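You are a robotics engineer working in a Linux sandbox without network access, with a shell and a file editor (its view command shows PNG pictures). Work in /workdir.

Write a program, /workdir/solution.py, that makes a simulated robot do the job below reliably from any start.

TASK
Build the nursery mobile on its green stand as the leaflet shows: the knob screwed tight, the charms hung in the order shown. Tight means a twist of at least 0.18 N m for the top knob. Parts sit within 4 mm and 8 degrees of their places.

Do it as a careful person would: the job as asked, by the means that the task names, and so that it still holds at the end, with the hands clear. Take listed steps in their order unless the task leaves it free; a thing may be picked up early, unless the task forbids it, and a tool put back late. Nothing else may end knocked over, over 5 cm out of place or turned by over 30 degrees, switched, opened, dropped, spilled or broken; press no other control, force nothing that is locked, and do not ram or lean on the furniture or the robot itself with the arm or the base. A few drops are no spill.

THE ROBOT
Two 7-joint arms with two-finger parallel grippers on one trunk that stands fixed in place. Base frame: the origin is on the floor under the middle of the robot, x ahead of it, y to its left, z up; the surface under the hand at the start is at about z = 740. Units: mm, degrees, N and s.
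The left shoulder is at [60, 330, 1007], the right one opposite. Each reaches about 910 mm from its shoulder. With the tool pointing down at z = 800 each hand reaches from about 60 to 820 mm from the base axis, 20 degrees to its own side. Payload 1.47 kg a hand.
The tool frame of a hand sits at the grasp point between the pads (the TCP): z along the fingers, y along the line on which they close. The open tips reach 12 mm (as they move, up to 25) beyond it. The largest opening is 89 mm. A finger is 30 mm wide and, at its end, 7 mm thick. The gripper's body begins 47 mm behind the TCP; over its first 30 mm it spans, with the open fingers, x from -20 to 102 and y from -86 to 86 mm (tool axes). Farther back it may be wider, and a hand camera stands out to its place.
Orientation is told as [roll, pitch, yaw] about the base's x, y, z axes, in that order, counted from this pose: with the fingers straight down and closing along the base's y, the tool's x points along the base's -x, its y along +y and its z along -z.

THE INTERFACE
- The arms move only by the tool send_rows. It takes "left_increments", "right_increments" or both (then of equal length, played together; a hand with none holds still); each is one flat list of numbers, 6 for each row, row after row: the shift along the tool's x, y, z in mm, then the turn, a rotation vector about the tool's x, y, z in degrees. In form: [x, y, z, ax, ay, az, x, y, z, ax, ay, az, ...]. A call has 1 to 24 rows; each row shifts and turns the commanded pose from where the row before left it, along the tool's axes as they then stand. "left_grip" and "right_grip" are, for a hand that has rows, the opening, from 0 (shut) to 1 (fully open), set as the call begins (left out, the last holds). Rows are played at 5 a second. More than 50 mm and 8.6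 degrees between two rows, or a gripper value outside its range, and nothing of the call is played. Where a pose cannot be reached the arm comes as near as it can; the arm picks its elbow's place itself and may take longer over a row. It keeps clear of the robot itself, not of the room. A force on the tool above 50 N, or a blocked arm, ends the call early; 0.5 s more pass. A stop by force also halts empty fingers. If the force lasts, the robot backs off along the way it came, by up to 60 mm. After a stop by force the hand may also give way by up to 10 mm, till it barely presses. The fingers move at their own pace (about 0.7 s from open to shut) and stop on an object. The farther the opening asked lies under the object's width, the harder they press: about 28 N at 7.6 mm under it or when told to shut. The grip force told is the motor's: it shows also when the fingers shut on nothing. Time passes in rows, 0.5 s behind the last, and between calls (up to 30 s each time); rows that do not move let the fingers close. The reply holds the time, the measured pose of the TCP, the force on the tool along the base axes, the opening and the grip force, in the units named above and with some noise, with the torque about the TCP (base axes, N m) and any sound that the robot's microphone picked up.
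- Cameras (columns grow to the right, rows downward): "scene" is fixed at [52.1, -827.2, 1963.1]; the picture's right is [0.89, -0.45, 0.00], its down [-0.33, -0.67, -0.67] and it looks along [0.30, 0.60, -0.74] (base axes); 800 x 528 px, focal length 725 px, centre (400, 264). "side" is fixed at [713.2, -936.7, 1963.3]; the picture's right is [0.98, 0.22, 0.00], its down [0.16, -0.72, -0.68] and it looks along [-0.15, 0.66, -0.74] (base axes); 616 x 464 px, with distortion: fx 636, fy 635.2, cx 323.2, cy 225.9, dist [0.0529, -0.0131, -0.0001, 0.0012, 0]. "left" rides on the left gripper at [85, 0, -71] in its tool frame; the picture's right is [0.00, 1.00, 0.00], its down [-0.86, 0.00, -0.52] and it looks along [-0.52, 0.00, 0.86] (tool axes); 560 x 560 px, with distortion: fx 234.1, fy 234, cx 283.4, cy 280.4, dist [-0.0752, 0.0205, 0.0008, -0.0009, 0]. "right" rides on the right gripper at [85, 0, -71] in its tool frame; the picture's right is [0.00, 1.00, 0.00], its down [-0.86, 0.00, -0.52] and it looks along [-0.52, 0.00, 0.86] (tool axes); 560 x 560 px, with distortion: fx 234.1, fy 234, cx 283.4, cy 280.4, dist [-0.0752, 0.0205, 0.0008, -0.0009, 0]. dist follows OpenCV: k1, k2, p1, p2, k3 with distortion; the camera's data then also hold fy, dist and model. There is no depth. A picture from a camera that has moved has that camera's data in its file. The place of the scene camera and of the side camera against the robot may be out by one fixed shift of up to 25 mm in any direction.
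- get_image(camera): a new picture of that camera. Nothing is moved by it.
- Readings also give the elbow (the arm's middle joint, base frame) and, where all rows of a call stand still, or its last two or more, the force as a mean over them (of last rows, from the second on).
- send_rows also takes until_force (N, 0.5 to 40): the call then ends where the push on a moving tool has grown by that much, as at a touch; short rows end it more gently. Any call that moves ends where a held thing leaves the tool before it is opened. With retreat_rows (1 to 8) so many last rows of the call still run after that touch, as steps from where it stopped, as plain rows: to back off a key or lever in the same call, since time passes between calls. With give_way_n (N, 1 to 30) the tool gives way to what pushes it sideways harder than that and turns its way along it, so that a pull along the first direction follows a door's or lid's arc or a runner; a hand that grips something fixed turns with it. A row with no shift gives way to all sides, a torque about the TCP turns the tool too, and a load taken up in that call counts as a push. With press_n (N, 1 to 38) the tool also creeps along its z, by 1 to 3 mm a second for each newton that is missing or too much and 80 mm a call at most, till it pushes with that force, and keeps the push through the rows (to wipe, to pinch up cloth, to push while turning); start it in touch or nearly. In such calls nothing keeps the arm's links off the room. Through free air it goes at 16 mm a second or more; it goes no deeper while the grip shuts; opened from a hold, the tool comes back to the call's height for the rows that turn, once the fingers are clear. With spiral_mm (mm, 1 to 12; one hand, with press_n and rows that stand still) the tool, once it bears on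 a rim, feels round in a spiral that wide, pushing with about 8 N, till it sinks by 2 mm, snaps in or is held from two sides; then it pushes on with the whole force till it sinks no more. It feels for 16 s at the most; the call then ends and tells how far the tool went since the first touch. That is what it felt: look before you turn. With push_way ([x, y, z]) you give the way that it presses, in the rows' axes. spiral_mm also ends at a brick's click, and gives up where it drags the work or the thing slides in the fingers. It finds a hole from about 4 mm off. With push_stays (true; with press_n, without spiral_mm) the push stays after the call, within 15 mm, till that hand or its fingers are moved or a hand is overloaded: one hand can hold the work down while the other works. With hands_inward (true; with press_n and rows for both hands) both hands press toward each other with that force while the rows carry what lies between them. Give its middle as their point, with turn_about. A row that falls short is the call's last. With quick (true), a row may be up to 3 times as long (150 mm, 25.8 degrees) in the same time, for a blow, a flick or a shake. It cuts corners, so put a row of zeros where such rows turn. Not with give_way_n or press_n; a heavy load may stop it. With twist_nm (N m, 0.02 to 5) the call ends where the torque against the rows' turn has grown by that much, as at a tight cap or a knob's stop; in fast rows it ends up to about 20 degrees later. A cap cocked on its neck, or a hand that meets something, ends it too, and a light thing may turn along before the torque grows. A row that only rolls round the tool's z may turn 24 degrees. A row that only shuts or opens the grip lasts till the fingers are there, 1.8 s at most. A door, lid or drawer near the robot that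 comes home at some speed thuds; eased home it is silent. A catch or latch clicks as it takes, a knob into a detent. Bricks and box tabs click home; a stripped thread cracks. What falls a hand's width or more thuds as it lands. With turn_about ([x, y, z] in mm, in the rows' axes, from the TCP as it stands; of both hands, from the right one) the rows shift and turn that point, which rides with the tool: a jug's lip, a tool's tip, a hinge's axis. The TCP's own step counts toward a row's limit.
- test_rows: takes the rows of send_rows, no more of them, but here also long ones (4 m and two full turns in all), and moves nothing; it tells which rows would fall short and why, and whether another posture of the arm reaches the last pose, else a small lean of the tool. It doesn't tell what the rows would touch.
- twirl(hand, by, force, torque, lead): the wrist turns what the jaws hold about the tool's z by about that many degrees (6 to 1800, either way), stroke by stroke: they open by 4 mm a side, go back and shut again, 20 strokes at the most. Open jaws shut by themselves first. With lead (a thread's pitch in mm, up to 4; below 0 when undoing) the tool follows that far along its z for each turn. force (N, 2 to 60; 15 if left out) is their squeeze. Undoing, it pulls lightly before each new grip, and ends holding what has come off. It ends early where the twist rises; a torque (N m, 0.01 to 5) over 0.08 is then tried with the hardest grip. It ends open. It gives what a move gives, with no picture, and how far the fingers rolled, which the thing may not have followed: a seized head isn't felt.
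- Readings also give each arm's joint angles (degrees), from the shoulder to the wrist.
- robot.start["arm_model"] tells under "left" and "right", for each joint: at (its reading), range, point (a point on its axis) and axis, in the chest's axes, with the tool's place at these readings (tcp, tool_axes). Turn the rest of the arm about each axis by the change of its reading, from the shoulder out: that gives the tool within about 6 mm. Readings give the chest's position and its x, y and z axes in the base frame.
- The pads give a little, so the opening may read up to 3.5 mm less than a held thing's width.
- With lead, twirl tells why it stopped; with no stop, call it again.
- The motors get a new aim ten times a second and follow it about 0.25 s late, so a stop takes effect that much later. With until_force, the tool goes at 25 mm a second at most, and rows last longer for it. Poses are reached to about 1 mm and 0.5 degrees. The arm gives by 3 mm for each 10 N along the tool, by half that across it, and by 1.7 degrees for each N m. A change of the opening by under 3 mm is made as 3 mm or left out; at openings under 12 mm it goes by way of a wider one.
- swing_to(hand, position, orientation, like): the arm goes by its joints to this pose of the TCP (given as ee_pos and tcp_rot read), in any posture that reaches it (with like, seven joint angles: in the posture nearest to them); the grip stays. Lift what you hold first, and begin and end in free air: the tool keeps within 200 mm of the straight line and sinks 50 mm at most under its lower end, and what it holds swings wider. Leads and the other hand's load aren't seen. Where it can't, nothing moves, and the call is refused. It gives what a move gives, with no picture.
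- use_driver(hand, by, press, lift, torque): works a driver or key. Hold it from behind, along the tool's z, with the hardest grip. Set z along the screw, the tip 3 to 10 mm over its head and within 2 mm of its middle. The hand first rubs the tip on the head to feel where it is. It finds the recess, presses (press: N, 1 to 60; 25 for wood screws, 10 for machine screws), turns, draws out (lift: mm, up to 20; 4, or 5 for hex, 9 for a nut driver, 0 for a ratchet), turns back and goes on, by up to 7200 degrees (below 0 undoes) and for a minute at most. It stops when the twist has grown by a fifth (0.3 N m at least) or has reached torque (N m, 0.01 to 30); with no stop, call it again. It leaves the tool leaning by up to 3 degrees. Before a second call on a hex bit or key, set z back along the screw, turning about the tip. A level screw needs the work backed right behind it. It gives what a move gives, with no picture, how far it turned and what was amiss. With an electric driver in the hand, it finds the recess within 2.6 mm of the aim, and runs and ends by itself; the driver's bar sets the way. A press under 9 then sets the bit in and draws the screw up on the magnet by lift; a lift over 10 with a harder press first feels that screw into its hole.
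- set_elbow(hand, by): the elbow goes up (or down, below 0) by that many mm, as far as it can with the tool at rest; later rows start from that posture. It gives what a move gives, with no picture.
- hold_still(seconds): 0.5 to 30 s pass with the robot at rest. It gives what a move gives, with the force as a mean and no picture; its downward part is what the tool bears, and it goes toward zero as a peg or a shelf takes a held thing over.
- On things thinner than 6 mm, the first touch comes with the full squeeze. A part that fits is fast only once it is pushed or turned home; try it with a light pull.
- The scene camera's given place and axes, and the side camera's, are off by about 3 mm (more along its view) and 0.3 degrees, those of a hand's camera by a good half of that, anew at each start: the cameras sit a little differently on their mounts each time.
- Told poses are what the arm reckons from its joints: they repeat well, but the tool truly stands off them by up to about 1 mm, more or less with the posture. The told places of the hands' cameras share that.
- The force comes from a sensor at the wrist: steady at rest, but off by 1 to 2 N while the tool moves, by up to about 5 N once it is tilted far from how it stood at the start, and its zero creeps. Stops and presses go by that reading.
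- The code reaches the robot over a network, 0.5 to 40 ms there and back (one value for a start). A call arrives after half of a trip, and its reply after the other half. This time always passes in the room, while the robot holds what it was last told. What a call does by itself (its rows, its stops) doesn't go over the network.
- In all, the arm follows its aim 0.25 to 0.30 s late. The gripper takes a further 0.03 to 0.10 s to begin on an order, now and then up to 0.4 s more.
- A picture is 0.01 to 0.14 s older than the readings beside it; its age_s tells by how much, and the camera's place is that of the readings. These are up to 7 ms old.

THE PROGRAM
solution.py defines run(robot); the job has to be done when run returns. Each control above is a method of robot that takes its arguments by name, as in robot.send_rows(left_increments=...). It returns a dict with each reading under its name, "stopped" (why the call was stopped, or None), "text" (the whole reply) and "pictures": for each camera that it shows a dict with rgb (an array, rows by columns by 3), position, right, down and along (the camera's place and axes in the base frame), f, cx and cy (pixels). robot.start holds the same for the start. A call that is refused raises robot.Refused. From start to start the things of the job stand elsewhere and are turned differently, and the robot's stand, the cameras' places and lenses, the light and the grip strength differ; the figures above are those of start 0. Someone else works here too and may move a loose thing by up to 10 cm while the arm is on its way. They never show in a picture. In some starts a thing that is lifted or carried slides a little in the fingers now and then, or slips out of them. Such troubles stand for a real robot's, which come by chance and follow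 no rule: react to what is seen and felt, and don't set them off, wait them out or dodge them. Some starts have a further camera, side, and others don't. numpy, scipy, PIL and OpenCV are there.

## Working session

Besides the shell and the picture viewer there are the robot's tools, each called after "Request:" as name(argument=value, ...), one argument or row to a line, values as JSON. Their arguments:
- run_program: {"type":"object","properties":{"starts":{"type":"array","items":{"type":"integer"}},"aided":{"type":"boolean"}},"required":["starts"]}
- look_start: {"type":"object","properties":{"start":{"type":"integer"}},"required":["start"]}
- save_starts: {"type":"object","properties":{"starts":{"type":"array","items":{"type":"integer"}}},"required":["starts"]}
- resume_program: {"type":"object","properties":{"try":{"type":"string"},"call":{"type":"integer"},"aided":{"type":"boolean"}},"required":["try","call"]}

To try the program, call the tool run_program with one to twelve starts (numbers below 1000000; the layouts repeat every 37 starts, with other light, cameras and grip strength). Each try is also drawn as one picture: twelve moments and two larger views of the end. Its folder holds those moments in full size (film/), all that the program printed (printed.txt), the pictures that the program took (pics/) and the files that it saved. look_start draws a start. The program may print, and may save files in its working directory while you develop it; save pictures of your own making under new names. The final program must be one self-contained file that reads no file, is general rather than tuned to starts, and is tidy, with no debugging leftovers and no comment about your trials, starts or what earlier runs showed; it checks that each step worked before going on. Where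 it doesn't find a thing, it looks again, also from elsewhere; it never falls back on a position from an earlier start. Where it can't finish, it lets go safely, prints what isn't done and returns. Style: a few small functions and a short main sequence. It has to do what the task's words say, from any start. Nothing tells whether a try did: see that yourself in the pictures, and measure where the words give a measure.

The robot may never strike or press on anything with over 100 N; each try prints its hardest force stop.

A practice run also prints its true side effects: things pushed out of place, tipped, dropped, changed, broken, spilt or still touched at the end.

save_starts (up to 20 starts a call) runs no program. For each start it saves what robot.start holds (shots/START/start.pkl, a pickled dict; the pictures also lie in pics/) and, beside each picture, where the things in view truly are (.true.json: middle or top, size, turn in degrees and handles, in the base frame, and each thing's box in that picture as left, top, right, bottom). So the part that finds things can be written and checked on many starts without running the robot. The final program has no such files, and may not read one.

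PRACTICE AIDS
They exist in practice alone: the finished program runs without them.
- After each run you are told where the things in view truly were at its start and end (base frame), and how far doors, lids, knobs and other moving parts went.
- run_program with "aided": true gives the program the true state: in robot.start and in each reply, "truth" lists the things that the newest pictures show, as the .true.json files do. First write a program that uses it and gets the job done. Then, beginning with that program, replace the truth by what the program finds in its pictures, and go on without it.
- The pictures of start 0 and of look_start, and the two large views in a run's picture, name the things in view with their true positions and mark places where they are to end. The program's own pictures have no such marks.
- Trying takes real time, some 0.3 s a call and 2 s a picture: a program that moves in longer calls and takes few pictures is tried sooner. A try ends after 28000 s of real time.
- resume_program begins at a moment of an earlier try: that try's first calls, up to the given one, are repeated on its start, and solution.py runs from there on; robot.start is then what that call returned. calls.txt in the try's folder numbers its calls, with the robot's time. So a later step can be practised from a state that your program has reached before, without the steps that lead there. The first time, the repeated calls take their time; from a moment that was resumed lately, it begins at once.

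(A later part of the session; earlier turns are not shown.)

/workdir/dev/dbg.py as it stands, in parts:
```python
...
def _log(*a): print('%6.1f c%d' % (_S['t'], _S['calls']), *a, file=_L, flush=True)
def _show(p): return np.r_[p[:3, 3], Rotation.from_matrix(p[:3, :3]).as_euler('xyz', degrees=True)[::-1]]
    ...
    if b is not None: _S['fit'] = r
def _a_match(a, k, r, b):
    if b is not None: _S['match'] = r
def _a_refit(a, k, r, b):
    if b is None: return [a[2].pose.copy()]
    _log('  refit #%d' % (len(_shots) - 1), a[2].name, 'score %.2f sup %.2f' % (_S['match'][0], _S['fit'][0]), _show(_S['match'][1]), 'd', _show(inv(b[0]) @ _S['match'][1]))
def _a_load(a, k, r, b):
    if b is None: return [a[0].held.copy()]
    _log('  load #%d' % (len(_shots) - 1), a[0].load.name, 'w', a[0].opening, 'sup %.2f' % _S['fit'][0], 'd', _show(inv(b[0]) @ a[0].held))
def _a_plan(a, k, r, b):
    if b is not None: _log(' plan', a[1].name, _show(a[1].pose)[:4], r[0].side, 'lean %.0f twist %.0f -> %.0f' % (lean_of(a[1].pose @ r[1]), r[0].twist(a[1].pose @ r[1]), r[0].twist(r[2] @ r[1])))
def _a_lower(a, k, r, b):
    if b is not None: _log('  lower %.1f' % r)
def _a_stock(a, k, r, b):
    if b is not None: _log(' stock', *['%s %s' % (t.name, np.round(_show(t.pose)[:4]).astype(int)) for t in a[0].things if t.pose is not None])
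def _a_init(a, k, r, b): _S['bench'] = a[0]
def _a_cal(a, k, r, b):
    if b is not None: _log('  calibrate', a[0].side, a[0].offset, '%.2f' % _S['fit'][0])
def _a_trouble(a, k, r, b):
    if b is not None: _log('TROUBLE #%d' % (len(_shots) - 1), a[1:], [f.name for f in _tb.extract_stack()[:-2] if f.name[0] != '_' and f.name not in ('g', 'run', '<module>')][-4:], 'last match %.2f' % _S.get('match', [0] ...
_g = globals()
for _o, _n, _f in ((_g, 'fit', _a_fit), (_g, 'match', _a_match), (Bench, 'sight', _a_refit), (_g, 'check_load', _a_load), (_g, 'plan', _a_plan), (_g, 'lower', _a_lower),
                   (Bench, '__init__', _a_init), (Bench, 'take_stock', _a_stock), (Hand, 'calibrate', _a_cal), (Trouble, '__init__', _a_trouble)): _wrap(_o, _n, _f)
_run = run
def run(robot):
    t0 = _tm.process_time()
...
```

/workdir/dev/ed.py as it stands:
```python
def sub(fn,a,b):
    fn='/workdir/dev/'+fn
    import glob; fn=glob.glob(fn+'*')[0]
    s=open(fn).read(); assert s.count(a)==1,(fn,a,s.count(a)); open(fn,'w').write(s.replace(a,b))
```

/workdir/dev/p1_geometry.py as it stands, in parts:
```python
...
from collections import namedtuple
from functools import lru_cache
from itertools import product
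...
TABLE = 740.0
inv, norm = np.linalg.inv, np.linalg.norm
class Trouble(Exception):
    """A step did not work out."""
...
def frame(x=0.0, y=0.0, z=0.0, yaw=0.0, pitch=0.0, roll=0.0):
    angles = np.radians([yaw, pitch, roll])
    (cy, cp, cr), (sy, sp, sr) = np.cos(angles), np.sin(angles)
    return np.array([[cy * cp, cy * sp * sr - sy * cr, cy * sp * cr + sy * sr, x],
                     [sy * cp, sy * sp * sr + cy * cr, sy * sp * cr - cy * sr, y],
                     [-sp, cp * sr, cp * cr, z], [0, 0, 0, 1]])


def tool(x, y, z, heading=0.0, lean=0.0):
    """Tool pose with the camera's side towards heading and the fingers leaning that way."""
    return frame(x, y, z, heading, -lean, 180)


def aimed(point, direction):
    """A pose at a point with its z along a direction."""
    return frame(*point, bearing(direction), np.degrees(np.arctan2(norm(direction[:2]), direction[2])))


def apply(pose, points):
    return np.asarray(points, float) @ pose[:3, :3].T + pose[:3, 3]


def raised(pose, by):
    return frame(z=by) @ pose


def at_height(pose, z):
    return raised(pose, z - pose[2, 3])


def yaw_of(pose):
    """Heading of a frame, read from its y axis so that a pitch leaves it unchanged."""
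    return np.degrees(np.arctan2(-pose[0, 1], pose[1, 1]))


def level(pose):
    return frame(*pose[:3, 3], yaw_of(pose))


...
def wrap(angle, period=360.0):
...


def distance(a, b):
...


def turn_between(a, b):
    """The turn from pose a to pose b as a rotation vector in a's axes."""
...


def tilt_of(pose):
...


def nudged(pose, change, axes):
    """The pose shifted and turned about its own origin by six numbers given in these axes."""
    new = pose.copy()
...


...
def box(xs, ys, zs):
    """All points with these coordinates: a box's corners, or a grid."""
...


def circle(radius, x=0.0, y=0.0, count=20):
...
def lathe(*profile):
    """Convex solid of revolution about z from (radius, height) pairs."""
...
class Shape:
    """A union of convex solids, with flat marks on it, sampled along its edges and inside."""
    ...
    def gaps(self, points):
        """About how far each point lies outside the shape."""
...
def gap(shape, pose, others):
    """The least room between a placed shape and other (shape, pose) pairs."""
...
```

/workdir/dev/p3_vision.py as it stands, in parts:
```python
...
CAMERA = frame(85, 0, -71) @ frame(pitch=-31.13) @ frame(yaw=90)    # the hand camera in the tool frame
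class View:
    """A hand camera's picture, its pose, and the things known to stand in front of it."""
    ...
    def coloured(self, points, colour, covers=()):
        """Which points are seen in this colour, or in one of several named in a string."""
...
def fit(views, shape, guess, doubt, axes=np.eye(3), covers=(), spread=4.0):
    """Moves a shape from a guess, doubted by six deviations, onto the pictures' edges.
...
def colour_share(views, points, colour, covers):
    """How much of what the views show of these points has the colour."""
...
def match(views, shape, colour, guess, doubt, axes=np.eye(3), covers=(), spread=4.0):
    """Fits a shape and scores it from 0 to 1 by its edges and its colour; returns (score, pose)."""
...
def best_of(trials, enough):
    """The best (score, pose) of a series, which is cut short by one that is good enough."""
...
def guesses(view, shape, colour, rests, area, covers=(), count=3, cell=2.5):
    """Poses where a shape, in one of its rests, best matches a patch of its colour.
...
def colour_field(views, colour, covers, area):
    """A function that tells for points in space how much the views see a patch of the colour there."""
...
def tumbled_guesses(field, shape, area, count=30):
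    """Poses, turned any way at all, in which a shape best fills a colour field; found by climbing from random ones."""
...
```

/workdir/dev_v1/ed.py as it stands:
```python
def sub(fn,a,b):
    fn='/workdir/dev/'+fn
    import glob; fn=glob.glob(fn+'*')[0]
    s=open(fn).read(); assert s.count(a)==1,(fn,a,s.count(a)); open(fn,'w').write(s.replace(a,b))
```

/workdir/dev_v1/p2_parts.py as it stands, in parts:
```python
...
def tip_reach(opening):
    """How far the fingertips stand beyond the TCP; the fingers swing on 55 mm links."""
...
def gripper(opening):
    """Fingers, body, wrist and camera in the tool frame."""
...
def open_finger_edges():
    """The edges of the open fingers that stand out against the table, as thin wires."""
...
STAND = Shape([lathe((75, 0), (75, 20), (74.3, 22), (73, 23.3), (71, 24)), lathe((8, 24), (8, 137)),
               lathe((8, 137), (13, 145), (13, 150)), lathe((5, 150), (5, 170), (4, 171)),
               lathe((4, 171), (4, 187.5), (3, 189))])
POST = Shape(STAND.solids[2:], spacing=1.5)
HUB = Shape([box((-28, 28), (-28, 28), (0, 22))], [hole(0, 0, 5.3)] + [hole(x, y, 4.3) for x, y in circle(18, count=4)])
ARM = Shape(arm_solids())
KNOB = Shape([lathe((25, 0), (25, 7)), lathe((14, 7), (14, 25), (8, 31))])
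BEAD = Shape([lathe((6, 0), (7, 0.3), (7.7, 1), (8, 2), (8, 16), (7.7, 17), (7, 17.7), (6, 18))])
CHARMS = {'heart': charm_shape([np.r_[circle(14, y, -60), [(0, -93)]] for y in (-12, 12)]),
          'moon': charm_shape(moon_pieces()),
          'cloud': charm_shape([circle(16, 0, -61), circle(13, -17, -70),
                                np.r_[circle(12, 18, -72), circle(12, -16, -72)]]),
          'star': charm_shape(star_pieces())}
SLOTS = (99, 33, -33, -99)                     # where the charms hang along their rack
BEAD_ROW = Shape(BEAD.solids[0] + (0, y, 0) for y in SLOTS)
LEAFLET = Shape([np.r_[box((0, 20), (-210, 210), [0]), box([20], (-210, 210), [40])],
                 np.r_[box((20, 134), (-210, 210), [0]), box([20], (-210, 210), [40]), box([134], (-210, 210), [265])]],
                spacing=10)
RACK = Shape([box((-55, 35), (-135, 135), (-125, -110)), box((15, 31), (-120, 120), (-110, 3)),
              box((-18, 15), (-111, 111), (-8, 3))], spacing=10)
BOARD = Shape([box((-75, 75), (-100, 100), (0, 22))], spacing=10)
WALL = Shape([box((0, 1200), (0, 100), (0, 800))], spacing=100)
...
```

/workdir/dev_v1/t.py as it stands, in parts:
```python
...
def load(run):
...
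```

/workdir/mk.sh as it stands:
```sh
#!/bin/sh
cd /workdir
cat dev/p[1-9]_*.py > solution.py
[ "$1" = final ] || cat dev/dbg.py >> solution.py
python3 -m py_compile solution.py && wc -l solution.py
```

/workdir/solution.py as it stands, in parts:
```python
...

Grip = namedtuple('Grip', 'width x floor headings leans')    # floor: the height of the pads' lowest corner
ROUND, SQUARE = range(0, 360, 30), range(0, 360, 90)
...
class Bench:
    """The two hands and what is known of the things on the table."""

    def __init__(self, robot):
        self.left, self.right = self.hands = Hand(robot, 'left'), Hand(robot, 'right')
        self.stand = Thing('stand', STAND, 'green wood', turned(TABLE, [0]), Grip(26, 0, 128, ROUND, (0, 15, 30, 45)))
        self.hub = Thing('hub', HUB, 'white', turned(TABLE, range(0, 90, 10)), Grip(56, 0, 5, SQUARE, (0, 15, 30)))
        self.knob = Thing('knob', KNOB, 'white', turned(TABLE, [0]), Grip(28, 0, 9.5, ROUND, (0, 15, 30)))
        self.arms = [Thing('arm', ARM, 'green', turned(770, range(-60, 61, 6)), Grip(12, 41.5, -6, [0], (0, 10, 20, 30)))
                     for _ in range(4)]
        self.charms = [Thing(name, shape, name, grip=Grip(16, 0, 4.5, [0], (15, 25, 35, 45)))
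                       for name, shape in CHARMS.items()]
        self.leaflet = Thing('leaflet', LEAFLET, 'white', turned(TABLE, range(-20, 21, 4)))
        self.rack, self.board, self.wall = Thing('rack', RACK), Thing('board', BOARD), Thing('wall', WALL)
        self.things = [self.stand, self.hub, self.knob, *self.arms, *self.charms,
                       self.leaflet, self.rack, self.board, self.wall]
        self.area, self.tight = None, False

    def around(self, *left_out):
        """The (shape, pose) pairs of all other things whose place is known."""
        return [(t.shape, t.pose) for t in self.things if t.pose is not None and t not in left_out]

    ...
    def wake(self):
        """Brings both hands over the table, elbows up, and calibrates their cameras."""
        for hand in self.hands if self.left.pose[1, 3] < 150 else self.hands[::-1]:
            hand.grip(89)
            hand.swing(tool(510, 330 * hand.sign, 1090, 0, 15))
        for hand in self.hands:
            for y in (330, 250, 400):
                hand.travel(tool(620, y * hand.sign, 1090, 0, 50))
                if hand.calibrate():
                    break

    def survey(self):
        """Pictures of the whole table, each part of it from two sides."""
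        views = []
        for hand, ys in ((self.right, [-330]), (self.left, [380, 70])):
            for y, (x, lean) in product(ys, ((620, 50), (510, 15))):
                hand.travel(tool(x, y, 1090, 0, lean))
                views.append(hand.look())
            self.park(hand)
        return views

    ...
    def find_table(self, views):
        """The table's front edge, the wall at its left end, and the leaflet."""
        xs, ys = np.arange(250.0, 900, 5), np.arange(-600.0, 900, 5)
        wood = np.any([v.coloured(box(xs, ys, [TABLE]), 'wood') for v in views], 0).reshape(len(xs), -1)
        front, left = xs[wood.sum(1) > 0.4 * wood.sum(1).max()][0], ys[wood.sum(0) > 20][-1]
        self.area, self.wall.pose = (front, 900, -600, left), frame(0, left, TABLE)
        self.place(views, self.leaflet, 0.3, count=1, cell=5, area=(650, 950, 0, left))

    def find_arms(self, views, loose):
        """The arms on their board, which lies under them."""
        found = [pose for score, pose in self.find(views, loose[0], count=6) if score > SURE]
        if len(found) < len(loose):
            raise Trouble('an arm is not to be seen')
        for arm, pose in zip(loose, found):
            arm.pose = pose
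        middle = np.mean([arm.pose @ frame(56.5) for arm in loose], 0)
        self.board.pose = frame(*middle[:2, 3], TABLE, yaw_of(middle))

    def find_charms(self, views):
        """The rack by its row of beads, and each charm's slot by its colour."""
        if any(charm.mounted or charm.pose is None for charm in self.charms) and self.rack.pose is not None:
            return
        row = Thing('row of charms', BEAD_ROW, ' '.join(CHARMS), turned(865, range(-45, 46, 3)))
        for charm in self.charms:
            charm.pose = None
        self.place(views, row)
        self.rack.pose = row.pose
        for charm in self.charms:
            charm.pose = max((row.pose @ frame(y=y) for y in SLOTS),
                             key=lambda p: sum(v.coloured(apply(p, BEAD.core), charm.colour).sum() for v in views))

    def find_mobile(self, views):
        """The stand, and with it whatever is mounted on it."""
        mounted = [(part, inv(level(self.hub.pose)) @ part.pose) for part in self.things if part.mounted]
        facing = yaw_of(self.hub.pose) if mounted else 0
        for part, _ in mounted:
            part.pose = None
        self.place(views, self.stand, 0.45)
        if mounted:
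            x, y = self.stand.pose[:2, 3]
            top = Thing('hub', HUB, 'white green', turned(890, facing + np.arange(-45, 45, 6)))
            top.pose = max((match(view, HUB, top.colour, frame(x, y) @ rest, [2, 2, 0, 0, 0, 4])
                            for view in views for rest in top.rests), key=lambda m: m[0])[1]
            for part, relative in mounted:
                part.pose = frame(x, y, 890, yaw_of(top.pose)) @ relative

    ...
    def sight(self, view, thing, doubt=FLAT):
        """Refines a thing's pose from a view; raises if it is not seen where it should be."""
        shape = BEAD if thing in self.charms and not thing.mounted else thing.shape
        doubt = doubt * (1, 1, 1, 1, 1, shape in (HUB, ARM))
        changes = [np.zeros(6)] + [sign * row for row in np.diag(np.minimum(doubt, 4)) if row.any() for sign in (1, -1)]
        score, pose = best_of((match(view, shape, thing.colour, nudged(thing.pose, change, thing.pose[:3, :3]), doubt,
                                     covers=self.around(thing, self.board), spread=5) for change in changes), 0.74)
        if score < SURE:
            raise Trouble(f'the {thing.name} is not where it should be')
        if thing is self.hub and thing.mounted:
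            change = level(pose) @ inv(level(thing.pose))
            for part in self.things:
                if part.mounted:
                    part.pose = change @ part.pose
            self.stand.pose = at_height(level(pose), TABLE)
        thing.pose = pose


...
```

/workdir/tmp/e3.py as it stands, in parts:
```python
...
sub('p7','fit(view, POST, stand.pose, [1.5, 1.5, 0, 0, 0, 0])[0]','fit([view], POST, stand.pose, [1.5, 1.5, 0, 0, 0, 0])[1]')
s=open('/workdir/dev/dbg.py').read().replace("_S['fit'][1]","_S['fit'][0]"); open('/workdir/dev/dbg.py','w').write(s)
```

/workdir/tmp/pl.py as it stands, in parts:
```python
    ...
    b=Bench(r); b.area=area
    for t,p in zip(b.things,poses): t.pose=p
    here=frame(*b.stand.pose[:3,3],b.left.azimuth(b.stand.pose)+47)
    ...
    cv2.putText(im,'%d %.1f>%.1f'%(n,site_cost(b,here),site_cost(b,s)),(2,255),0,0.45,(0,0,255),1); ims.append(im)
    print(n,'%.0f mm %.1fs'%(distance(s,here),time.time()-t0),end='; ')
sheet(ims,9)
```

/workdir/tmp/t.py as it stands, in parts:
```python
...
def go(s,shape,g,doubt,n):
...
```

```bash
cd /workdir; cat > tmp/e4.py <<'E'
import sys,re; sys.path.insert(0,'/workdir/dev')
from ed import sub
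sub('p1','''def raised(pose, by):
    return frame(z=by) @ pose
''','''def raised(pose, by, slope=(0, 0)):
    return frame(by * slope[0], by * slope[1], by) @ pose
''')
sub('p1','''def bearing(vector)''','''def squared(pose):
    """The pose of a square bar with its roll rounded to the side that it lies on."""
    roll = bearing(pose[2, :0:-1])
    return pose @ frame(roll=-wrap(roll, 90))


def bearing(vector)''')
sub('p2','''@lru_cache(maxsize=None)
def fingers_only''','''def pads_at(corner, width, lean):
    """The tool's pose with the fingers closed to a width and the pads' lowest corner at a level frame."""
    return corner @ tool(lean / 5 - 15, 0, 0, 0, lean) @ frame(15, 0, -tip_reach(width))


@lru_cache(maxsize=None)
def fingers_only''')
E
python3 tmp/e4.py
cat > dev/p4_hands.py <<'E'


# ---------------------------------------------------------------- the hands

CLEAR = 965.0       # the height at which fingers and loads pass over the work
UP = (0, 0)         # a slope is the sideways shift for each millimetre of rise

# A grasp is the tool's pose in the part's frame; with a proper one the part can be mounted.
Grasp = namedtuple('Grasp', 'pose width opening proper')


def excess(value, easy, limit):
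    """A cost that is 0 up to the easy value, 1 at the limit, and steep beyond it."""
    share = max(0.0, (value - easy) / (limit - easy))
    return share ** 2 + 15 * max(0.0, share - 1)


def heading_of(pose):
    """Where the camera's side of the tool points once the tool is swung upright."""
    return bearing((pose[0, 0] - pose[1, 1], pose[1, 0] + pose[0, 1]))


def lean_of(pose):
    return 180 - tilt_of(pose)


def rows_between(start, goal, pace):
    """The rows of a straight move with an even turn."""
    turn = turn_between(start, goal)
    count = int(max(distance(start, goal) / pace, norm(turn) / 8)) + 1
    shift = apply(inv(start), goal[:3, 3]) / count
    return [np.r_[Rotation.from_rotvec(-turn * k / count, degrees=True).apply(shift), turn / count]
            for k in range(count)]


class Hand:
    """One arm with its gripper and its camera; load is the part it holds, at held in the tool frame."""

    def __init__(self, robot, side):
        self.robot, self.side, self.sign = robot, side, 1 if side == 'left' else -1
        self.shoulder = np.add(robot.start['chest position'], (60, 330 * self.sign, 0))
        self.offset, self.wood = np.zeros(3), None
        self.load = self.held = self.grasp = None
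        self.way_out = UP
        self.note(robot.start)

    def note(self, reply):
        position, angles = reply[f'{self.side}_ee_pos'], reply[f'{self.side}_tcp_rot']
        self.pose = frame(*position, *angles[::-1]) @ np.diag([-1.0, 1, -1, 1])
        self.opening, self.stopped = reply[f'{self.side}_gripper_width'], reply.get('stopped')
        self.elbow = np.array(reply[f'{self.side}_elbow'])

    def azimuth(self, pose):
        return bearing(pose[:3, 3] - self.shoulder)

    def twist(self, pose):
        """About where the last joint stands at a pose."""
        azimuth = self.azimuth(pose)
        sideways = np.degrees(np.arcsin(np.clip(pose[:3, 2] @ frame(yaw=azimuth)[:3, 1], -1, 1)))
        return wrap(heading_of(pose) - azimuth + 0.9 * sideways)

    def effort(self, pose):
        """0 for an easy pose; 1 near the end of the arm's reach or of the wrist's travel."""
        wrist = pose[:3, 3] - 247 * pose[:3, 2] - self.shoulder
        along = wrist @ pose[:3, 2]
        stretch = np.hypot(along, np.sqrt(wrist @ wrist - along ** 2) - 76)
        return excess(stretch, 600, 638) + excess(-stretch, -280, -220) + excess(abs(self.twist(pose)), 130, 160)

    def holds(self, width):
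        return max(width - 5, width / 3) < self.opening < width + 5

    def send(self, rows, **options):
        self.note(self.robot.send_rows(**{f'{self.side}_increments': np.ravel(rows).tolist()}, **options))
        if self.load and self.opening < self.grasp.width and not self.holds(self.grasp.width):
            part, self.load = self.load, None
            part.last_seen = self.pose[:3, 3]
            raise Trouble(f'the {part.name} has slipped out of the fingers')

    def grip(self, opening):
        self.send(np.zeros(6), **{f'{self.side}_grip': min(opening / 89, 1.0)})

    def move(self, *goals, pace=40.0, **options):
        """Goes straight through the goals; tells whether it got there without a stop."""
        rows = [row for a, b in zip((self.pose, *goals), goals) for row in rows_between(a, b, pace)]
        for k in range(0, len(rows), 24):
            self.send(rows[k:k + 24], **options)
            if self.stopped:
                return False
        return True

    def settle(self, goal, within=0.4):
        """Takes out what is left of the way to a near goal."""
        for _ in range(4):
            if distance(self.pose, goal) < within and norm(turn_between(self.pose, goal)) < within:
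                return
            if not self.move(goal, pace=20):
                break
        if distance(self.pose, goal) > within + 2 or norm(turn_between(self.pose, goal)) > within + 3:
            raise Trouble(f'the {self.side} hand cannot reach its place')

    def feel(self, goal, force=6.0, within=1.0):
        """Goes gently to a goal that should be free."""
        if not self.move(goal, pace=10, until_force=force):
            raise Trouble(f'the {self.side} hand met something on its way')
        self.settle(goal, within)

    def headroom(self, pose):
        """How far over the work the gripper and the load are at a pose."""
        points = gripper(round(self.opening)).skin
        if self.load:
            points = np.r_[points, apply(self.held, self.load.shape.skin)]
        return apply(pose, points)[:, 2].min() - CLEAR

    def above(self, pose, slope=UP):
        return raised(pose, -self.headroom(pose), slope)

    def travel(self, goal):
        """Rises clear of the work and goes to a pose up there, the way round that the wrist allows."""
        if self.headroom(self.pose) < -3 and not self.move(self.above(self.pose, self.way_out), pace=25):
            raise Trouble(f'the {self.side} hand is caught')
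        self.way_out = UP
        middle = (self.pose + goal) / 2
        middle = aimed(middle[:3, 3], middle[:3, 2])
        middle = middle @ frame(yaw=self.twist(middle) - (self.twist(self.pose) + self.twist(goal)) / 2)
        if not self.move(raised(middle, max(0, -self.headroom(middle))), goal):
            raise Trouble(f'the {self.side} hand met something on its way')
        if abs(apply(inv(frame(*self.shoulder, self.azimuth(goal))), self.elbow)[1]) > 70 and lean_of(goal) < 55:
            self.note(self.robot.set_elbow(hand=self.side, by=200))
        self.settle(goal, within=4)

    def swing(self, goal):
        """Goes by the joints to a pose ahead of the shoulder, with the elbow up."""
        turn = Rotation.from_matrix(goal[:3, :3] * (-1, 1, -1)).as_euler('xyz', degrees=True)
        self.note(self.robot.swing_to(hand=self.side, position=goal[:3, 3].tolist(), orientation=turn.tolist(),
                                      like=[0, -10, 0, 125, 0, 45, 0]))

    def picture(self):
        return self.robot.get_image(camera=self.side)['pictures'][self.side]

    def look(self, at_load=False):
        view = View(self.picture(), self.opening, self.offset, self.wood)
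        if self.load and not at_load:
            view.near.append((self.load.shape, view.tool @ self.held))
        return view

    def calibrate(self):
        """Takes the camera's true place from the open fingers and its colour cast from the table."""
        view = View(self.picture(), self.opening)
        view.near, self.wood = [], view.wood
        support, pose = fit([view], open_finger_edges(), view.tool, [3, 3, 3, 0, 0, 0], view.tool[:3, :3], spread=7)
        if support > 0.6:
            self.offset = -apply(inv(view.tool), pose[:3, 3])
        return support > 0.6

    def look_at(self, pose, point):
        """Looks from above, with the tool turned as in pose, at a point beside the fingers."""
        pose = self.above(pose)
        eye = pose @ CAMERA
        options = []
        for side, up in product((-0.35, 0.35), (0.12, 0.45)):
            ray = eye[:3, :3] @ (side, -up, 1)
            place = frame(*(point - eye[:3, 3] - ray * (point[2] - eye[2, 3]) / ray[2])) @ pose
            options.append((self.effort(place) + 2 * up + abs(place[1, 3]) / 2000, place))
        self.travel(min(options, key=itemgetter(0))[1])
        return self.look()
E
cat > dev/p5_bench.py <<'E'


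# ---------------------------------------------------------------- the bench

Grip = namedtuple('Grip', 'width x floor headings leans')    # floor: the height of the pads' lowest corner
ROUND, SQUARE = range(0, 360, 30), range(0, 360, 90)
FLAT, LOOSE = np.array([8, 8, 0, 0, 0, 8]), np.array([4, 4, 1.5, 3, 3, 5])    # doubts about a pose
SURE = 0.62                                                   # the score from which a match is believed
RACKED = 865.0                                                # the height of a charm in its rack


def turned(height, yaws):
    return [frame(z=height, yaw=yaw) for yaw in yaws]


class Thing:
    """Something on the table: how it looks, how it is laid out, how it is gripped and where it is.

    Its handles are pairs of a solid and the number of an axis, across which it may be pinched as it lies.
    """

    def __init__(self, name, shape, colour='', rests=(), grip=None, handles=()):
        self.name, self.shape, self.colour, self.rests = name, shape, colour, rests
        self.grip, self.handles = grip, handles
        self.pose = self.last_seen = self.lay = None
        self.handled = self.mounted = False

    def middle(self):
        return apply(self.pose, self.shape.solids[0].mean(0))

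    def racked(self):
        return self.name in CHARMS and abs(self.pose[2, 3] - RACKED) < 6 and tilt_of(self.pose) < 10

    def grasps(self):
        """The grasps with which the part can be mounted."""
        width, x, floor, headings, leans = self.grip
        return [Grasp(pads_at(frame(x, 0, floor, heading), width, lean), width, width + 22, True)
                for heading, lean in product(headings, leans)]

    def pinches(self, pose):
        """The grasps with level fingers by which the part can be picked up as it lies at a pose."""
        for (handle, axis), turn, lean in product(self.handles, (0, 180), (0, 20, 40)):
            points = apply(pose, handle)
            x, y, z = points.mean(0)
            corner = frame(x, y, max(z - 7, TABLE + 2.5), bearing(pose[:3, axis]) + turn) @ frame(lean / 7.5)
            width = round(np.ptp(points @ corner[:3, 1]))
            place = pads_at(corner, min(width, 60), lean)
            if width < 60 and gap(gripper(width + 4), place, [(self.shape, pose)]) > 0:
                yield Grasp(inv(pose) @ place, width, width + 15, False)


def kit():
    """The stand, the hub, the knob, the arms and the charms."""
    stand = Thing('stand', STAND, 'green wood', turned(TABLE, [0]), Grip(26, 0, 128, ROUND, (0, 15, 30, 45)))
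    hub = Thing('hub', HUB, 'white', turned(TABLE, range(0, 90, 10)), Grip(56, 0, 5, SQUARE, (0, 15, 30)),
                [(HUB.solids[0], axis) for axis in range(3)])
    knob = Thing('knob', KNOB, 'white', turned(TABLE, [0]), Grip(28, 0, 9.5, ROUND, (0, 15, 30)), [(KNOB.solids[0], 2)])
    arms = [Thing('arm', ARM, 'green', turned(770, range(-60, 61, 6)), Grip(12, 41.5, -6, [0], (0, 10, 20, 30)),
                  [(box((-7, 7), (-6, 6), (0, 8)), 0), (ARM.solids[0], 0), (box((88, 104), (-12, 12), (0, 8)), 0)])
            for _ in range(4)]
    charms = [Thing(name, shape, name, (), Grip(16, 0, 4.5, [0], (15, 25, 35, 45)), [(lathe((1.5, -42), (1.5, 0)), 2)])
              for name, shape in CHARMS.items()]
    return stand, hub, knob, arms, charms


class Bench:
    """The two hands and what is known of the things on the table."""

    def __init__(self, robot):
        self.left, self.right = self.hands = Hand(robot, 'left'), Hand(robot, 'right')
        self.stand, self.hub, self.knob, self.arms, self.charms = kit()
        self.leaflet = Thing('leaflet', LEAFLET, 'white', turned(TABLE, range(-20, 21, 4)))
        self.rack, self.board, self.wall = Thing('rack', RACK), Thing('board', BOARD), Thing('wall', WALL)
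        self.parts = [self.hub, *self.arms, self.knob, *self.charms]
        self.things = [self.stand, *self.parts, self.leaflet, self.rack, self.board, self.wall]
        self.area = self.site = None
        self.tight = False

    def around(self, *left_out):
        """The (shape, pose) pairs of all other things whose place is known."""
        return [(t.shape, t.pose) for t in self.things if t.pose is not None and t not in left_out]

    def covers(self, thing):
        """What may hide a thing; one can see through most of the rack, and the board lies under things."""
        return self.around(thing, self.rack, self.board)

    def other(self, hand):
        return self.right if hand is self.left else self.left

    def holder(self, part):
        return next((hand for hand in self.hands if hand.load is part), None)

    def park(self, hand):
        """Takes a hand out of the other's way; a load stays over the table."""
        rest = tool(540 if hand.load else 280, 420 * hand.sign, 1100)
        if distance(hand.pose, rest) > 30:
            hand.travel(rest)

    def wake(self):
        """Brings both hands over the table, elbows up, and calibrates their cameras."""
        for hand in self.hands if self.left.pose[1, 3] < 150 else self.hands[::-1]:
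            hand.grip(89)
            hand.swing(tool(510, 330 * hand.sign, 1090, 0, 15))
        for hand in self.hands:
            for y in (330, 250, 400):
                hand.travel(tool(620, y * hand.sign, 1090, 0, 50))
                if hand.calibrate():
                    break

    def survey(self):
        """Pictures of the whole table, each part of it from two sides."""
        views = []
        for hand, ys in ((self.right, [-330]), (self.left, [380, 70])):
            for y, (x, lean) in product(ys, ((620, 50), (510, 15))):
                hand.travel(tool(x, y, 1090, 0, lean))
                views.append(hand.look())
            self.park(hand)
        return views

    def look_around(self, spot):
        """Nearer pictures of one spot of the table, from as many sides as a hand can get to."""
        hand = min(self.hands, key=lambda h: norm(spot - h.shoulder) + 200 * bool(h.load))
        self.park(self.other(hand))
        views = []
        for side in range(45, 360, 90):
            x, y, _ = apply(frame(*spot, hand.azimuth(frame(*spot)) + side), (130, 0, 0))
            pose = frame(x, min(y, self.area[3] - 120), 0, hand.azimuth(frame(x, y))) @ tool(-64, 0, 1030, 0, 15)
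            pose = raised(pose, max(0, -hand.headroom(pose)))
            if hand.effort(pose) < 1 and gap(gripper(89), pose, self.around()) > 10:
                hand.travel(pose)
                views.append(hand.look())
        return views

    def find(self, views, thing, count=2, cell=2.5, area=None):
        """The matches of a thing, laid out as it should be, that are apart from each other; the best first."""
        covers = self.covers(thing)
        found = []
        for view in views:
            for guess in guesses(view, thing.shape, thing.colour.replace(' wood', ''), thing.rests,
                                 area or self.area, covers, count, cell):
                score, pose = match([view], thing.shape, thing.colour, guess, [4 * cell, 4 * cell, 0, 0, 0, 10],
                                    covers=covers, spread=1.6 * cell)
                core = apply(pose, thing.shape.core)
                found.append((score * np.any([v.coloured(core, thing.colour, covers) for v in views], 0).mean(), pose))
        return apart(found, thing.shape)

    def place(self, views, thing, least=SURE, **search):
        """Sets a thing's pose if it is seen laid out as it should be, and tells whether it is."""
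        found = self.find(views, thing, **search)
        thing.pose = found[0][1] if found and found[0][0] > least else None
        return thing.pose is not None

    def search(self, views, part, area, count):
        """The matches of a part that may lie any way at all; the best first."""
        alike = [(t.shape, t.pose) for t in self.things
                 if t.pose is not None and (part.colour in t.colour or t is self.leaflet)]
        poses = tumbled_guesses(colour_field(views, part.colour, alike, area), part.shape, area, count)
        poses += [self.stand.pose @ KNOB_START] * (part is self.knob)
        found = [match(views, part.shape, part.colour, pose, [4, 4, 4, 8, 8, 8], covers=self.covers(part)) for pose in poses]
        return apart([(score + 0.02 * pose[2, 2], pose) for score, pose in found], part.shape)

    def locate(self, part, views=()):
        """Finds a part that has fallen or been laid down: roughly in these views, then from near."""
        part.pose, part.handled = None, True
        rough = [pose for score, pose in self.search(views, part, self.area, 20)[:2] if score > 0.3] if views else []
        spots = [apply(pose, part.shape.core.mean(0)) for pose in rough] + [part.last_seen] * (part.last_seen is not None)
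        for spot in spots:
            area = max(spot[0] - 250, self.area[0] - 20), spot[0] + 250, spot[1] - 250, spot[1] + 250
            near = self.look_around(spot)
            found = self.search(near, part, area, 30) if len(near) > 1 else []
            if found and found[0][0] > SURE - 0.07:
                pose = found[0][1]
                part.pose = squared(pose) if part in self.arms else level(pose) if tilt_of(pose) < 6 else pose
                part.last_seen = part.middle()
                return
        raise Trouble(f'the {part.name} is not to be seen')

    def find_table(self, views):
        """The table's front edge, the wall at its left end, and the leaflet."""
        xs, ys = np.arange(250.0, 900, 5), np.arange(-600.0, 900, 5)
        wood = np.any([v.coloured(box(xs, ys, [TABLE]), 'wood') for v in views], 0).reshape(len(xs), -1)
        front, left = xs[wood.sum(1) > 0.4 * wood.sum(1).max()][0], ys[wood.sum(0) > 20][-1]
        self.area, self.wall.pose = (front, 900, -600, left), frame(0, left, TABLE)
        if not self.place(views, self.leaflet, 0.3, count=1, cell=5, area=(650, 950, 0, left)):
            raise Trouble('the leaflet is not to be seen')

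    def find_mobile(self, views):
        """The stand, and with it whatever is mounted on it."""
        mounted = [(part, part.pose) for part in self.parts if part.mounted]
        for part, _ in mounted:
            part.pose = None
        seen = self.place(views, self.stand, 0.45)
        for part, pose in mounted:
            part.pose = pose
        if not seen:
            raise Trouble('the stand is not to be seen')
        if mounted:
            starts = turned(890, yaw_of(self.hub.pose) + np.arange(-42, 43, 6))
            self.move_mobile(max((match([view], HUB, 'white green', frame(*self.stand.pose[:2, 3]) @ start, [2, 2, 0, 0, 0, 4])
                                  for view in views for start in starts), key=itemgetter(0))[1])

    def move_mobile(self, hub):
        """Takes the stand and all that is mounted along with a new pose of the hub."""
        change = level(hub) @ inv(level(self.hub.pose))
        for part in self.parts:
            if part.mounted:
                part.pose = change @ part.pose
        self.hub.pose, self.stand.pose = hub, at_height(level(hub), TABLE)

    def find_arms(self, views, arms):
        """The arms on their board, which lies under them."""
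        found = [pose for score, pose in self.find(views, arms[0], count=6) if score > SURE][:len(arms)]
        for arm, pose in zip(arms, found):
            arm.pose = pose
        if len(found) == 4 or found and self.board.pose is None:
            middle = np.mean(found, 0) @ frame(56.5)
            self.board.pose = frame(*middle[:2, 3], TABLE, yaw_of(middle))

    def find_charms(self, views, charms):
        """The full rack by its row of beads, and the charms in its slots by their colours."""
        row = Thing('row of charms', BEAD_ROW, ' '.join(CHARMS), turned(RACKED, range(-45, 46, 3)))
        if not any(charm.handled for charm in self.charms) and self.place(views, row):
            self.rack.pose = row.pose
        if self.rack.pose is None:
            raise Trouble('the rack is not to be seen')
        for charm in charms:
            share, pose = max(((colour_share(views, apply(slot, BEAD.core), charm.colour, ()), slot)
                               for slot in (self.rack.pose @ frame(y=y) for y in SLOTS)), key=itemgetter(0))
            charm.pose = pose if share > 0.4 else None

    def take_stock(self):
        """Looks over the table and finds everything anew."""
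        views = self.survey()
        loose = [part for part in self.parts if not part.mounted and not self.holder(part)]
        for thing in (*loose, self.stand, self.leaflet):
            thing.pose = None
        self.find_table(views)
        self.find_mobile(views)
        self.find_charms(views, [charm for charm in self.charms if charm in loose])
        if arms := [arm for arm in self.arms if not arm.handled]:
            self.find_arms(views, arms)
        for part in (self.knob, self.hub):
            if not part.handled:
                self.place(views, part)
        for part in loose:
            if part.pose is None:
                self.locate(part, views)

    def sees(self, views, thing, doubt=FLAT, axes=np.eye(3)):
        """Refines a thing's pose from these views; tells whether it is seen where it should be."""
        shape = BEAD if thing.racked() else thing.shape
        if shape in (STAND, KNOB, BEAD) and tilt_of(thing.pose) < 10:
            doubt = doubt * (1, 1, 1, 1, 1, 0)
        steps = np.diag(np.where(doubt > 10, doubt, np.minimum(doubt, 4)))
        changes = [np.zeros(6)] + [sign * step for step in steps if step.any() for sign in (1, -1)]
        score, pose = best_of((match(views, shape, thing.colour, nudged(thing.pose, change, thing.pose[:3, :3]), doubt,
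                                     axes, self.covers(thing), spread=5) for change in changes), 0.74)
        if score > SURE and thing is self.hub and thing.mounted:
            self.move_mobile(pose)
        elif score > SURE:
            thing.pose = pose
        return score > SURE

    def sight(self, views, thing, *doubts):
        if not self.sees(views, thing, *doubts):
            raise Trouble(f'the {thing.name} is not where it should be')
E
cat > dev/p6_plan.py <<'E'


# ---------------------------------------------------------------- planning

HOOKS = {'heart': 180, 'moon': 90, 'cloud': 0, 'star': -90}    # clockwise from above, as on the leaflet
MOBILE = Shape([lathe((138, 85), (138, 215))], spacing=10)     # the room that the finished mobile takes
HARD = 4.0                                                     # a plan that costs more is not tried
SLOPES = [UP, *(0.8 * circle(1, count=8))]                     # the ways down to a part
TURNS = Rotation.random(3000, np.random.default_rng(0)).as_matrix()


def cheapest(options, further):
    """The least (cost, option), where the slow further cost is worked out only as needed."""
    least, best = np.inf, None
    for cost, option in sorted(options, key=itemgetter(0)):
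        if cost >= min(least - 0.05, 3 * HARD):
            break
        cost += further(option)
        if cost < least:
            least, best = cost, option
    return least, best


def reach(hand, part, grasp, place):
    """The cost for a hand of holding a part at a place, and over it."""
    lowest = part.grip.floor if part.shape is STAND else part.shape.skin[:, 2].min()
    pose = place @ grasp.pose
    return (max(hand.effort(pose), hand.effort(raised(pose, CLEAR - lowest - place[2, 3])))
            + (lean_of(pose) / 85) ** 2 + excess(lean_of(pose), 50, 62) + (hand.twist(pose) / 400) ** 2)


def nearest_goal(hand, part, grasp, goals):
    """The least (cost, goal) of mounting a part so held."""
    return min(((reach(hand, part, grasp, goal) if grasp.proper else np.inf, goal) for goal in goals), key=itemgetter(0))


def access(bench, hand, part, grasp, place):
    """The (cost, slope) of the best straight way down to a part's place and up again, between the other things."""
    others, pose = bench.around(part), place @ grasp.pose

    def crowding(slope):
        room = min(gap(gripper(grasp.opening), raised(pose, z, slope), others) for z in (10, 40, 80, 120, 160, 200))
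        if part.shape is not STAND and place[2, 3] < RACKED - 10:
            swept = np.vstack([apply(raised(place, z, slope), part.shape.skin[::3]) for z in range(40, 200, 8)])
            room = min(room, *(shape.gaps(apply(inv(other), swept)).min() + 3 for shape, other in others))
        return excess(-room, -11, -3)

    return cheapest(((0 if slope is UP else 0.8 + hand.effort(raised(pose, 240, slope)), slope) for slope in SLOPES), crowding)


def meeting(holds):
    """The least (cost, pose) of a part in the air that two hands hold by these (hand, grasp) pairs."""
    middle = np.mean([grasp.pose[:3, 3] for _, grasp in holds], 0)
    strains = sum((np.arccos(TURNS @ grasp.pose[:3, 2] @ (0.3, -0.74 * hand.sign, -0.6)) / 1.2) ** 4 for hand, grasp in holds)

    def pose(turn):
        return np.vstack([np.c_[turn, (560, 0, 1080) - turn @ middle], (0, 0, 0, 1)])

    def effort(place):
        return sum(hand.effort(place @ grasp.pose) + excess(abs(hand.twist(place @ grasp.pose)), 95, 135)
                   for hand, grasp in holds)

    return cheapest(((strain, pose(turn)) for strain, turn in zip(strains, TURNS) if strain < 1.2), effort)


def passing(bench, giver, part, pinch, goals):
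    """The least (cost, grasp) with which the other hand can take a part over and mount it."""
    taker = bench.other(giver)

    def further(grasp):
        room = gap(gripper(pinch.opening), pinch.pose, [(gripper(grasp.opening), grasp.pose @ frame(z=-z)) for z in (0, 40)])
        return excess(-room, -10, -3) + (meeting([(giver, pinch), (taker, grasp)])[0] if room > 1 else HARD)

    options = [(nearest_goal(taker, part, grasp, goals)[0], grasp) for grasp in part.grasps()]
    return cheapest((option for option in options if option[0] < 2), further)


def plan_pick(bench, part, goals):
    """The best (hand, grasp) for a loose part: to mount it, else to hand it over, else to lay it down anew."""
    grasps = [grasp for grasp in (*part.grasps(), *part.pinches(part.pose))
              if apply(part.pose @ grasp.pose, gripper(grasp.width).skin)[:, 2].min() > TABLE + 1]
    options = []
    for hand, grasp in product(bench.hands, grasps):
        if (cost := reach(hand, part, grasp, part.pose)) < HARD:
            onward = nearest_goal(hand, part, grasp, goals)[0]
            options.append((cost + min(onward, 2.5), (hand, grasp, cost, onward > 2.5)))

    def further(option):
        hand, grasp, cost, indirect = option
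        crowding = access(bench, hand, part, grasp, part.pose)[0]
        if cost + crowding > HARD or indirect and part is bench.stand:
            return np.inf
        return crowding + (min(passing(bench, hand, part, grasp, goals)[0], 2.5) if indirect else 0)

    best = cheapest(options, further)[1]
    if best is None:
        raise Trouble(f'no hand can get at the {part.name}')
    return best[:2]


def free_spot(bench, hand):
    """Where to lay a hand's load: clear of all else and of the mobile's site, and in reach of the other hand."""
    part, helper = hand.load, bench.other(hand)
    lay = frame(z=TABLE - apply(part.lay, part.shape.skin)[:, 2].min()) @ part.lay
    lay[:2, 3] -= apply(lay, part.shape.core.mean(0))[:2]
    pinches = list(part.pinches(lay))[:6]
    others = bench.around(part) + [(STAND, bench.site), (MOBILE, raised(bench.site, -85))]
    spots = box(np.arange(bench.area[0] + 75, 820, 25), np.arange(-400, 500, 25), [TABLE + 10])
    options = []
    for x, y, _ in spots[np.min([shape.gaps(apply(inv(pose), spots)) for shape, pose in others], 0) > 45]:
        for place in (frame(x, y, 0, yaw) @ lay for yaw in range(0, 360, 45)):
            if (cost := reach(hand, part, hand.grasp, place)) < 2:
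                cost += min(2.5, *(reach(helper, part, pinch, place) for pinch in pinches)) + (wrap(yaw_of(place)) / 250) ** 2
                options.append((cost + excess(bench.area[0] - x, -140, -70), place))
    cost, place = cheapest(options, lambda p: excess(-gap(part.shape, p, others), -45, -15) + excess(
        -min(gap(gripper(89), raised(p @ hand.grasp.pose, z), others) for z in (0, 80, 160)), -20, -3))
    if cost > 2 * HARD:
        raise Trouble(f'there is no room to lay the {part.name} down')
    return place


def sockets(hub):
    return [level(hub @ frame(yaw=yaw) @ SOCKET) for yaw in SQUARE]


def socket_for(hub, charm):
    return level(hub) @ frame(yaw=HOOKS[charm.name]) @ SOCKET


def hook(arm, charm, out=0.0):
    """Where a charm hangs on an arm, or that far out of its fork; all the charms face one way."""
    return level(arm @ HOOK) @ frame(out, yaw=-HOOKS[charm.name])


def beside(arm, charm):
    """Where a charm comes down past the end of its arm."""
    return hook(arm, charm, 35) if HOOKS[charm.name] % 180 == 0 else hook(arm, charm, 30) @ frame(-32)


def in_the_way(bench, site):
    """The loose parts that lie too near a site."""
    return [part for part, least in ((bench.hub, 120), (bench.knob, 175))
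            if part.pose is not None and norm((part.pose - site)[:2, 3]) < least]


def site_cost(bench, site):
    """How hard it is to build the mobile with its stand at this pose."""
    def least(part, goal):
        return min(reach(hand, part, grasp, goal) + (0 if part.pose is None else reach(hand, part, grasp, part.pose))
                   for hand in bench.hands for grasp in part.grasps())

    def room(shape, pose, *things):
        return gap(shape, pose, [(thing.shape, thing.pose) for thing in things if thing.pose is not None])

    inset, hub = site[0, 3] - bench.area[0], site @ HUB_SEAT
    cost = (excess(-inset, -85, -70) + 0.6 * excess(-inset, -175, -70) + excess(-room(MOBILE, site, bench.wall), -70, -30)
            + excess(-room(MOBILE, site, bench.leaflet), -55, -25) + excess(-room(MOBILE, site, bench.rack), -65, -35)
            + min(hand.effort(site @ frame(z=260) @ tool(0, 0, 0)) for hand in bench.hands) + 1.2 * len(in_the_way(bench, site)))
    if distance(site, bench.stand.pose) > 1:
        cost += excess(-room(STAND, site, bench.board), -25, -10)
    if cost < HARD:
        cost += sum(least(bench.arms[0], socket) for socket in sockets(hub)) / 2
        for charm in bench.charms:
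            down = beside(socket_for(hub, charm), charm)
            cost += min(least(charm, down), HARD) + excess(-room(charm.shape, down, bench.rack, bench.leaflet), -35, -20)
    return cost


def choose_site(bench):
    """Where the stand should be, turned as the mobile will face: where it is, if that will do."""
    def site(x, y):
        return frame(x, y, TABLE, bench.left.azimuth(frame(x, y)) + 47)

    here = site(*bench.stand.pose[:2, 3])
    others = [site(x, y) for x in range(int(bench.area[0]) + 85, 780, 20) for y in range(-160, 400, 20)]
    options = [(0, here)] + [(1.5 + distance(here, other) / 250, other) for other in others]
    return cheapest(options, lambda option: site_cost(bench, option))[1]
E
cat > tmp/e5.py <<'E'
import sys,re; sys.path.insert(0,'/workdir/dev')
from ed import sub
sub('p1','from itertools import product\n','from itertools import product\nfrom operator import itemgetter\n')
sub('p2','''
# Colours as the''','''
SOCKET, HOOK = frame(18, 0, 22), frame(102, 0, 8)    # an arm on the hub, a charm on an arm
HUB_SEAT, KNOB_START, KNOB_SEAT = frame(z=150), frame(z=188), frame(z=180)    # on the stand

# Colours as the''')
sub('p3','''def template(''','''def apart(matches, shape):
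    """The (score, pose) pairs that are the best at their places, the best first."""
    kept, middle = [], shape.core.mean(0)
    for score, pose in sorted(matches, key=itemgetter(0), reverse=True):
        if all(norm(apply(pose, middle) - apply(other, middle)) > 30 for _, other in kept):
            kept.append((score, pose))
    return kept


def template(''')
E
python3 tmp/e5.py
cat > dev/p7_steps.py <<'E'


# ---------------------------------------------------------------- handling

def check_load(hand):
    """Measures how the part sits in the fingers, in which it may have slid."""
    part, view = hand.load, hand.look(at_load=True)
    guess = view.tool @ hand.held
    axes = frame(yaw=heading_of(view.tool))[:3, :3]
    doubt = [3, 0.4, 1 if part.name in CHARMS else 3, 1, 4, 1]
    starts = (nudged(guess, np.array([0, 0, -slide, 0, pitch, 0]), axes) for pitch in (0, 7, -7) for slide in (0, 4, 8, 12))
    support, pose = best_of((fit([view], part.shape, start, doubt, axes, spread=6) for start in starts), 0.72)
    if support > 0.5:
        hand.held = inv(view.tool) @ pose


def close_on(hand, part, grasp):
    """Brings the open fingers round a part, or onto what it lies on, and shuts them."""
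    goal = part.pose @ grasp.pose
    hand.feel(goal + (hand.pose - goal) * 15 / distance(hand.pose, goal), within=0.6)
    if not hand.move(goal, pace=2.5, until_force=4.5):
        if distance(hand.pose, goal) > 7:
            raise Trouble(f'the {hand.side} hand met something at the {part.name}')
        goal = raised(goal, hand.pose[2, 3] - goal[2, 3] + 1)
    hand.settle(goal, 0.5)
    hand.grip(0)
    if not hand.holds(grasp.width):
        raise Trouble(f'the fingers did not close on the {part.name}')
    hand.load, hand.grasp, hand.held = part, grasp, inv(hand.pose) @ part.pose
    hand.held[1, 3] = inv(grasp.pose)[1, 3]
    part.lay, part.pose = np.eye(4) if grasp.proper else part.pose, None


def unrack(hand):
    """Lifts a charm off its rack's fork and draws it out; one that catches is left there."""
    lifted = raised(hand.pose @ hand.held, 8)
    try:
        hand.feel(lifted @ inv(hand.held))
        hand.feel(lifted @ frame(-34) @ inv(hand.held))
    except Trouble:
        hand.load = None
        raise


def pick(bench, part, hand, grasp):
    """Looks at a loose part, from far and from near, and picks it up."""
    bench.park(bench.other(hand))
    hand.grip(grasp.opening)
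    if not part.handled:
        bench.sight([hand.look_at(part.pose @ grasp.pose, part.middle())], part)
    slope = access(bench, hand, part, grasp, part.pose)[1]
    hand.travel(hand.above(part.pose @ grasp.pose, slope))
    hand.way_out, part.handled, racked = slope, True, part.racked()
    hand.feel(raised(part.pose @ grasp.pose, min(65, hand.pose[2, 3] - (part.pose @ grasp.pose)[2, 3]), slope))
    bench.sight([hand.look()], part)
    hand.settle(raised(part.pose @ grasp.pose, 45, slope), 1.0)
    close_on(hand, part, grasp)
    if racked:
        unrack(hand)


def hand_over(bench, giver, grasp):
    """Holds the load up between the hands, where the other one takes it with this grasp."""
    part, taker = giver.load, bench.other(giver)
    taker.grip(grasp.opening)
    pose = meeting([(giver, giver.grasp), (taker, grasp)])[1]
    before = grasp.pose @ frame(z=-130)
    pose = raised(pose, -min(0, giver.headroom(pose @ inv(giver.held)), taker.headroom(pose @ before)))
    giver.travel(pose @ inv(giver.held))
    taker.travel(pose @ before)
    taker.feel(pose @ grasp.pose @ frame(z=-60))
    giver.settle(pose @ inv(giver.held), 1.0)
    views = [hand.look(at_load=True) for hand in (giver, taker)]
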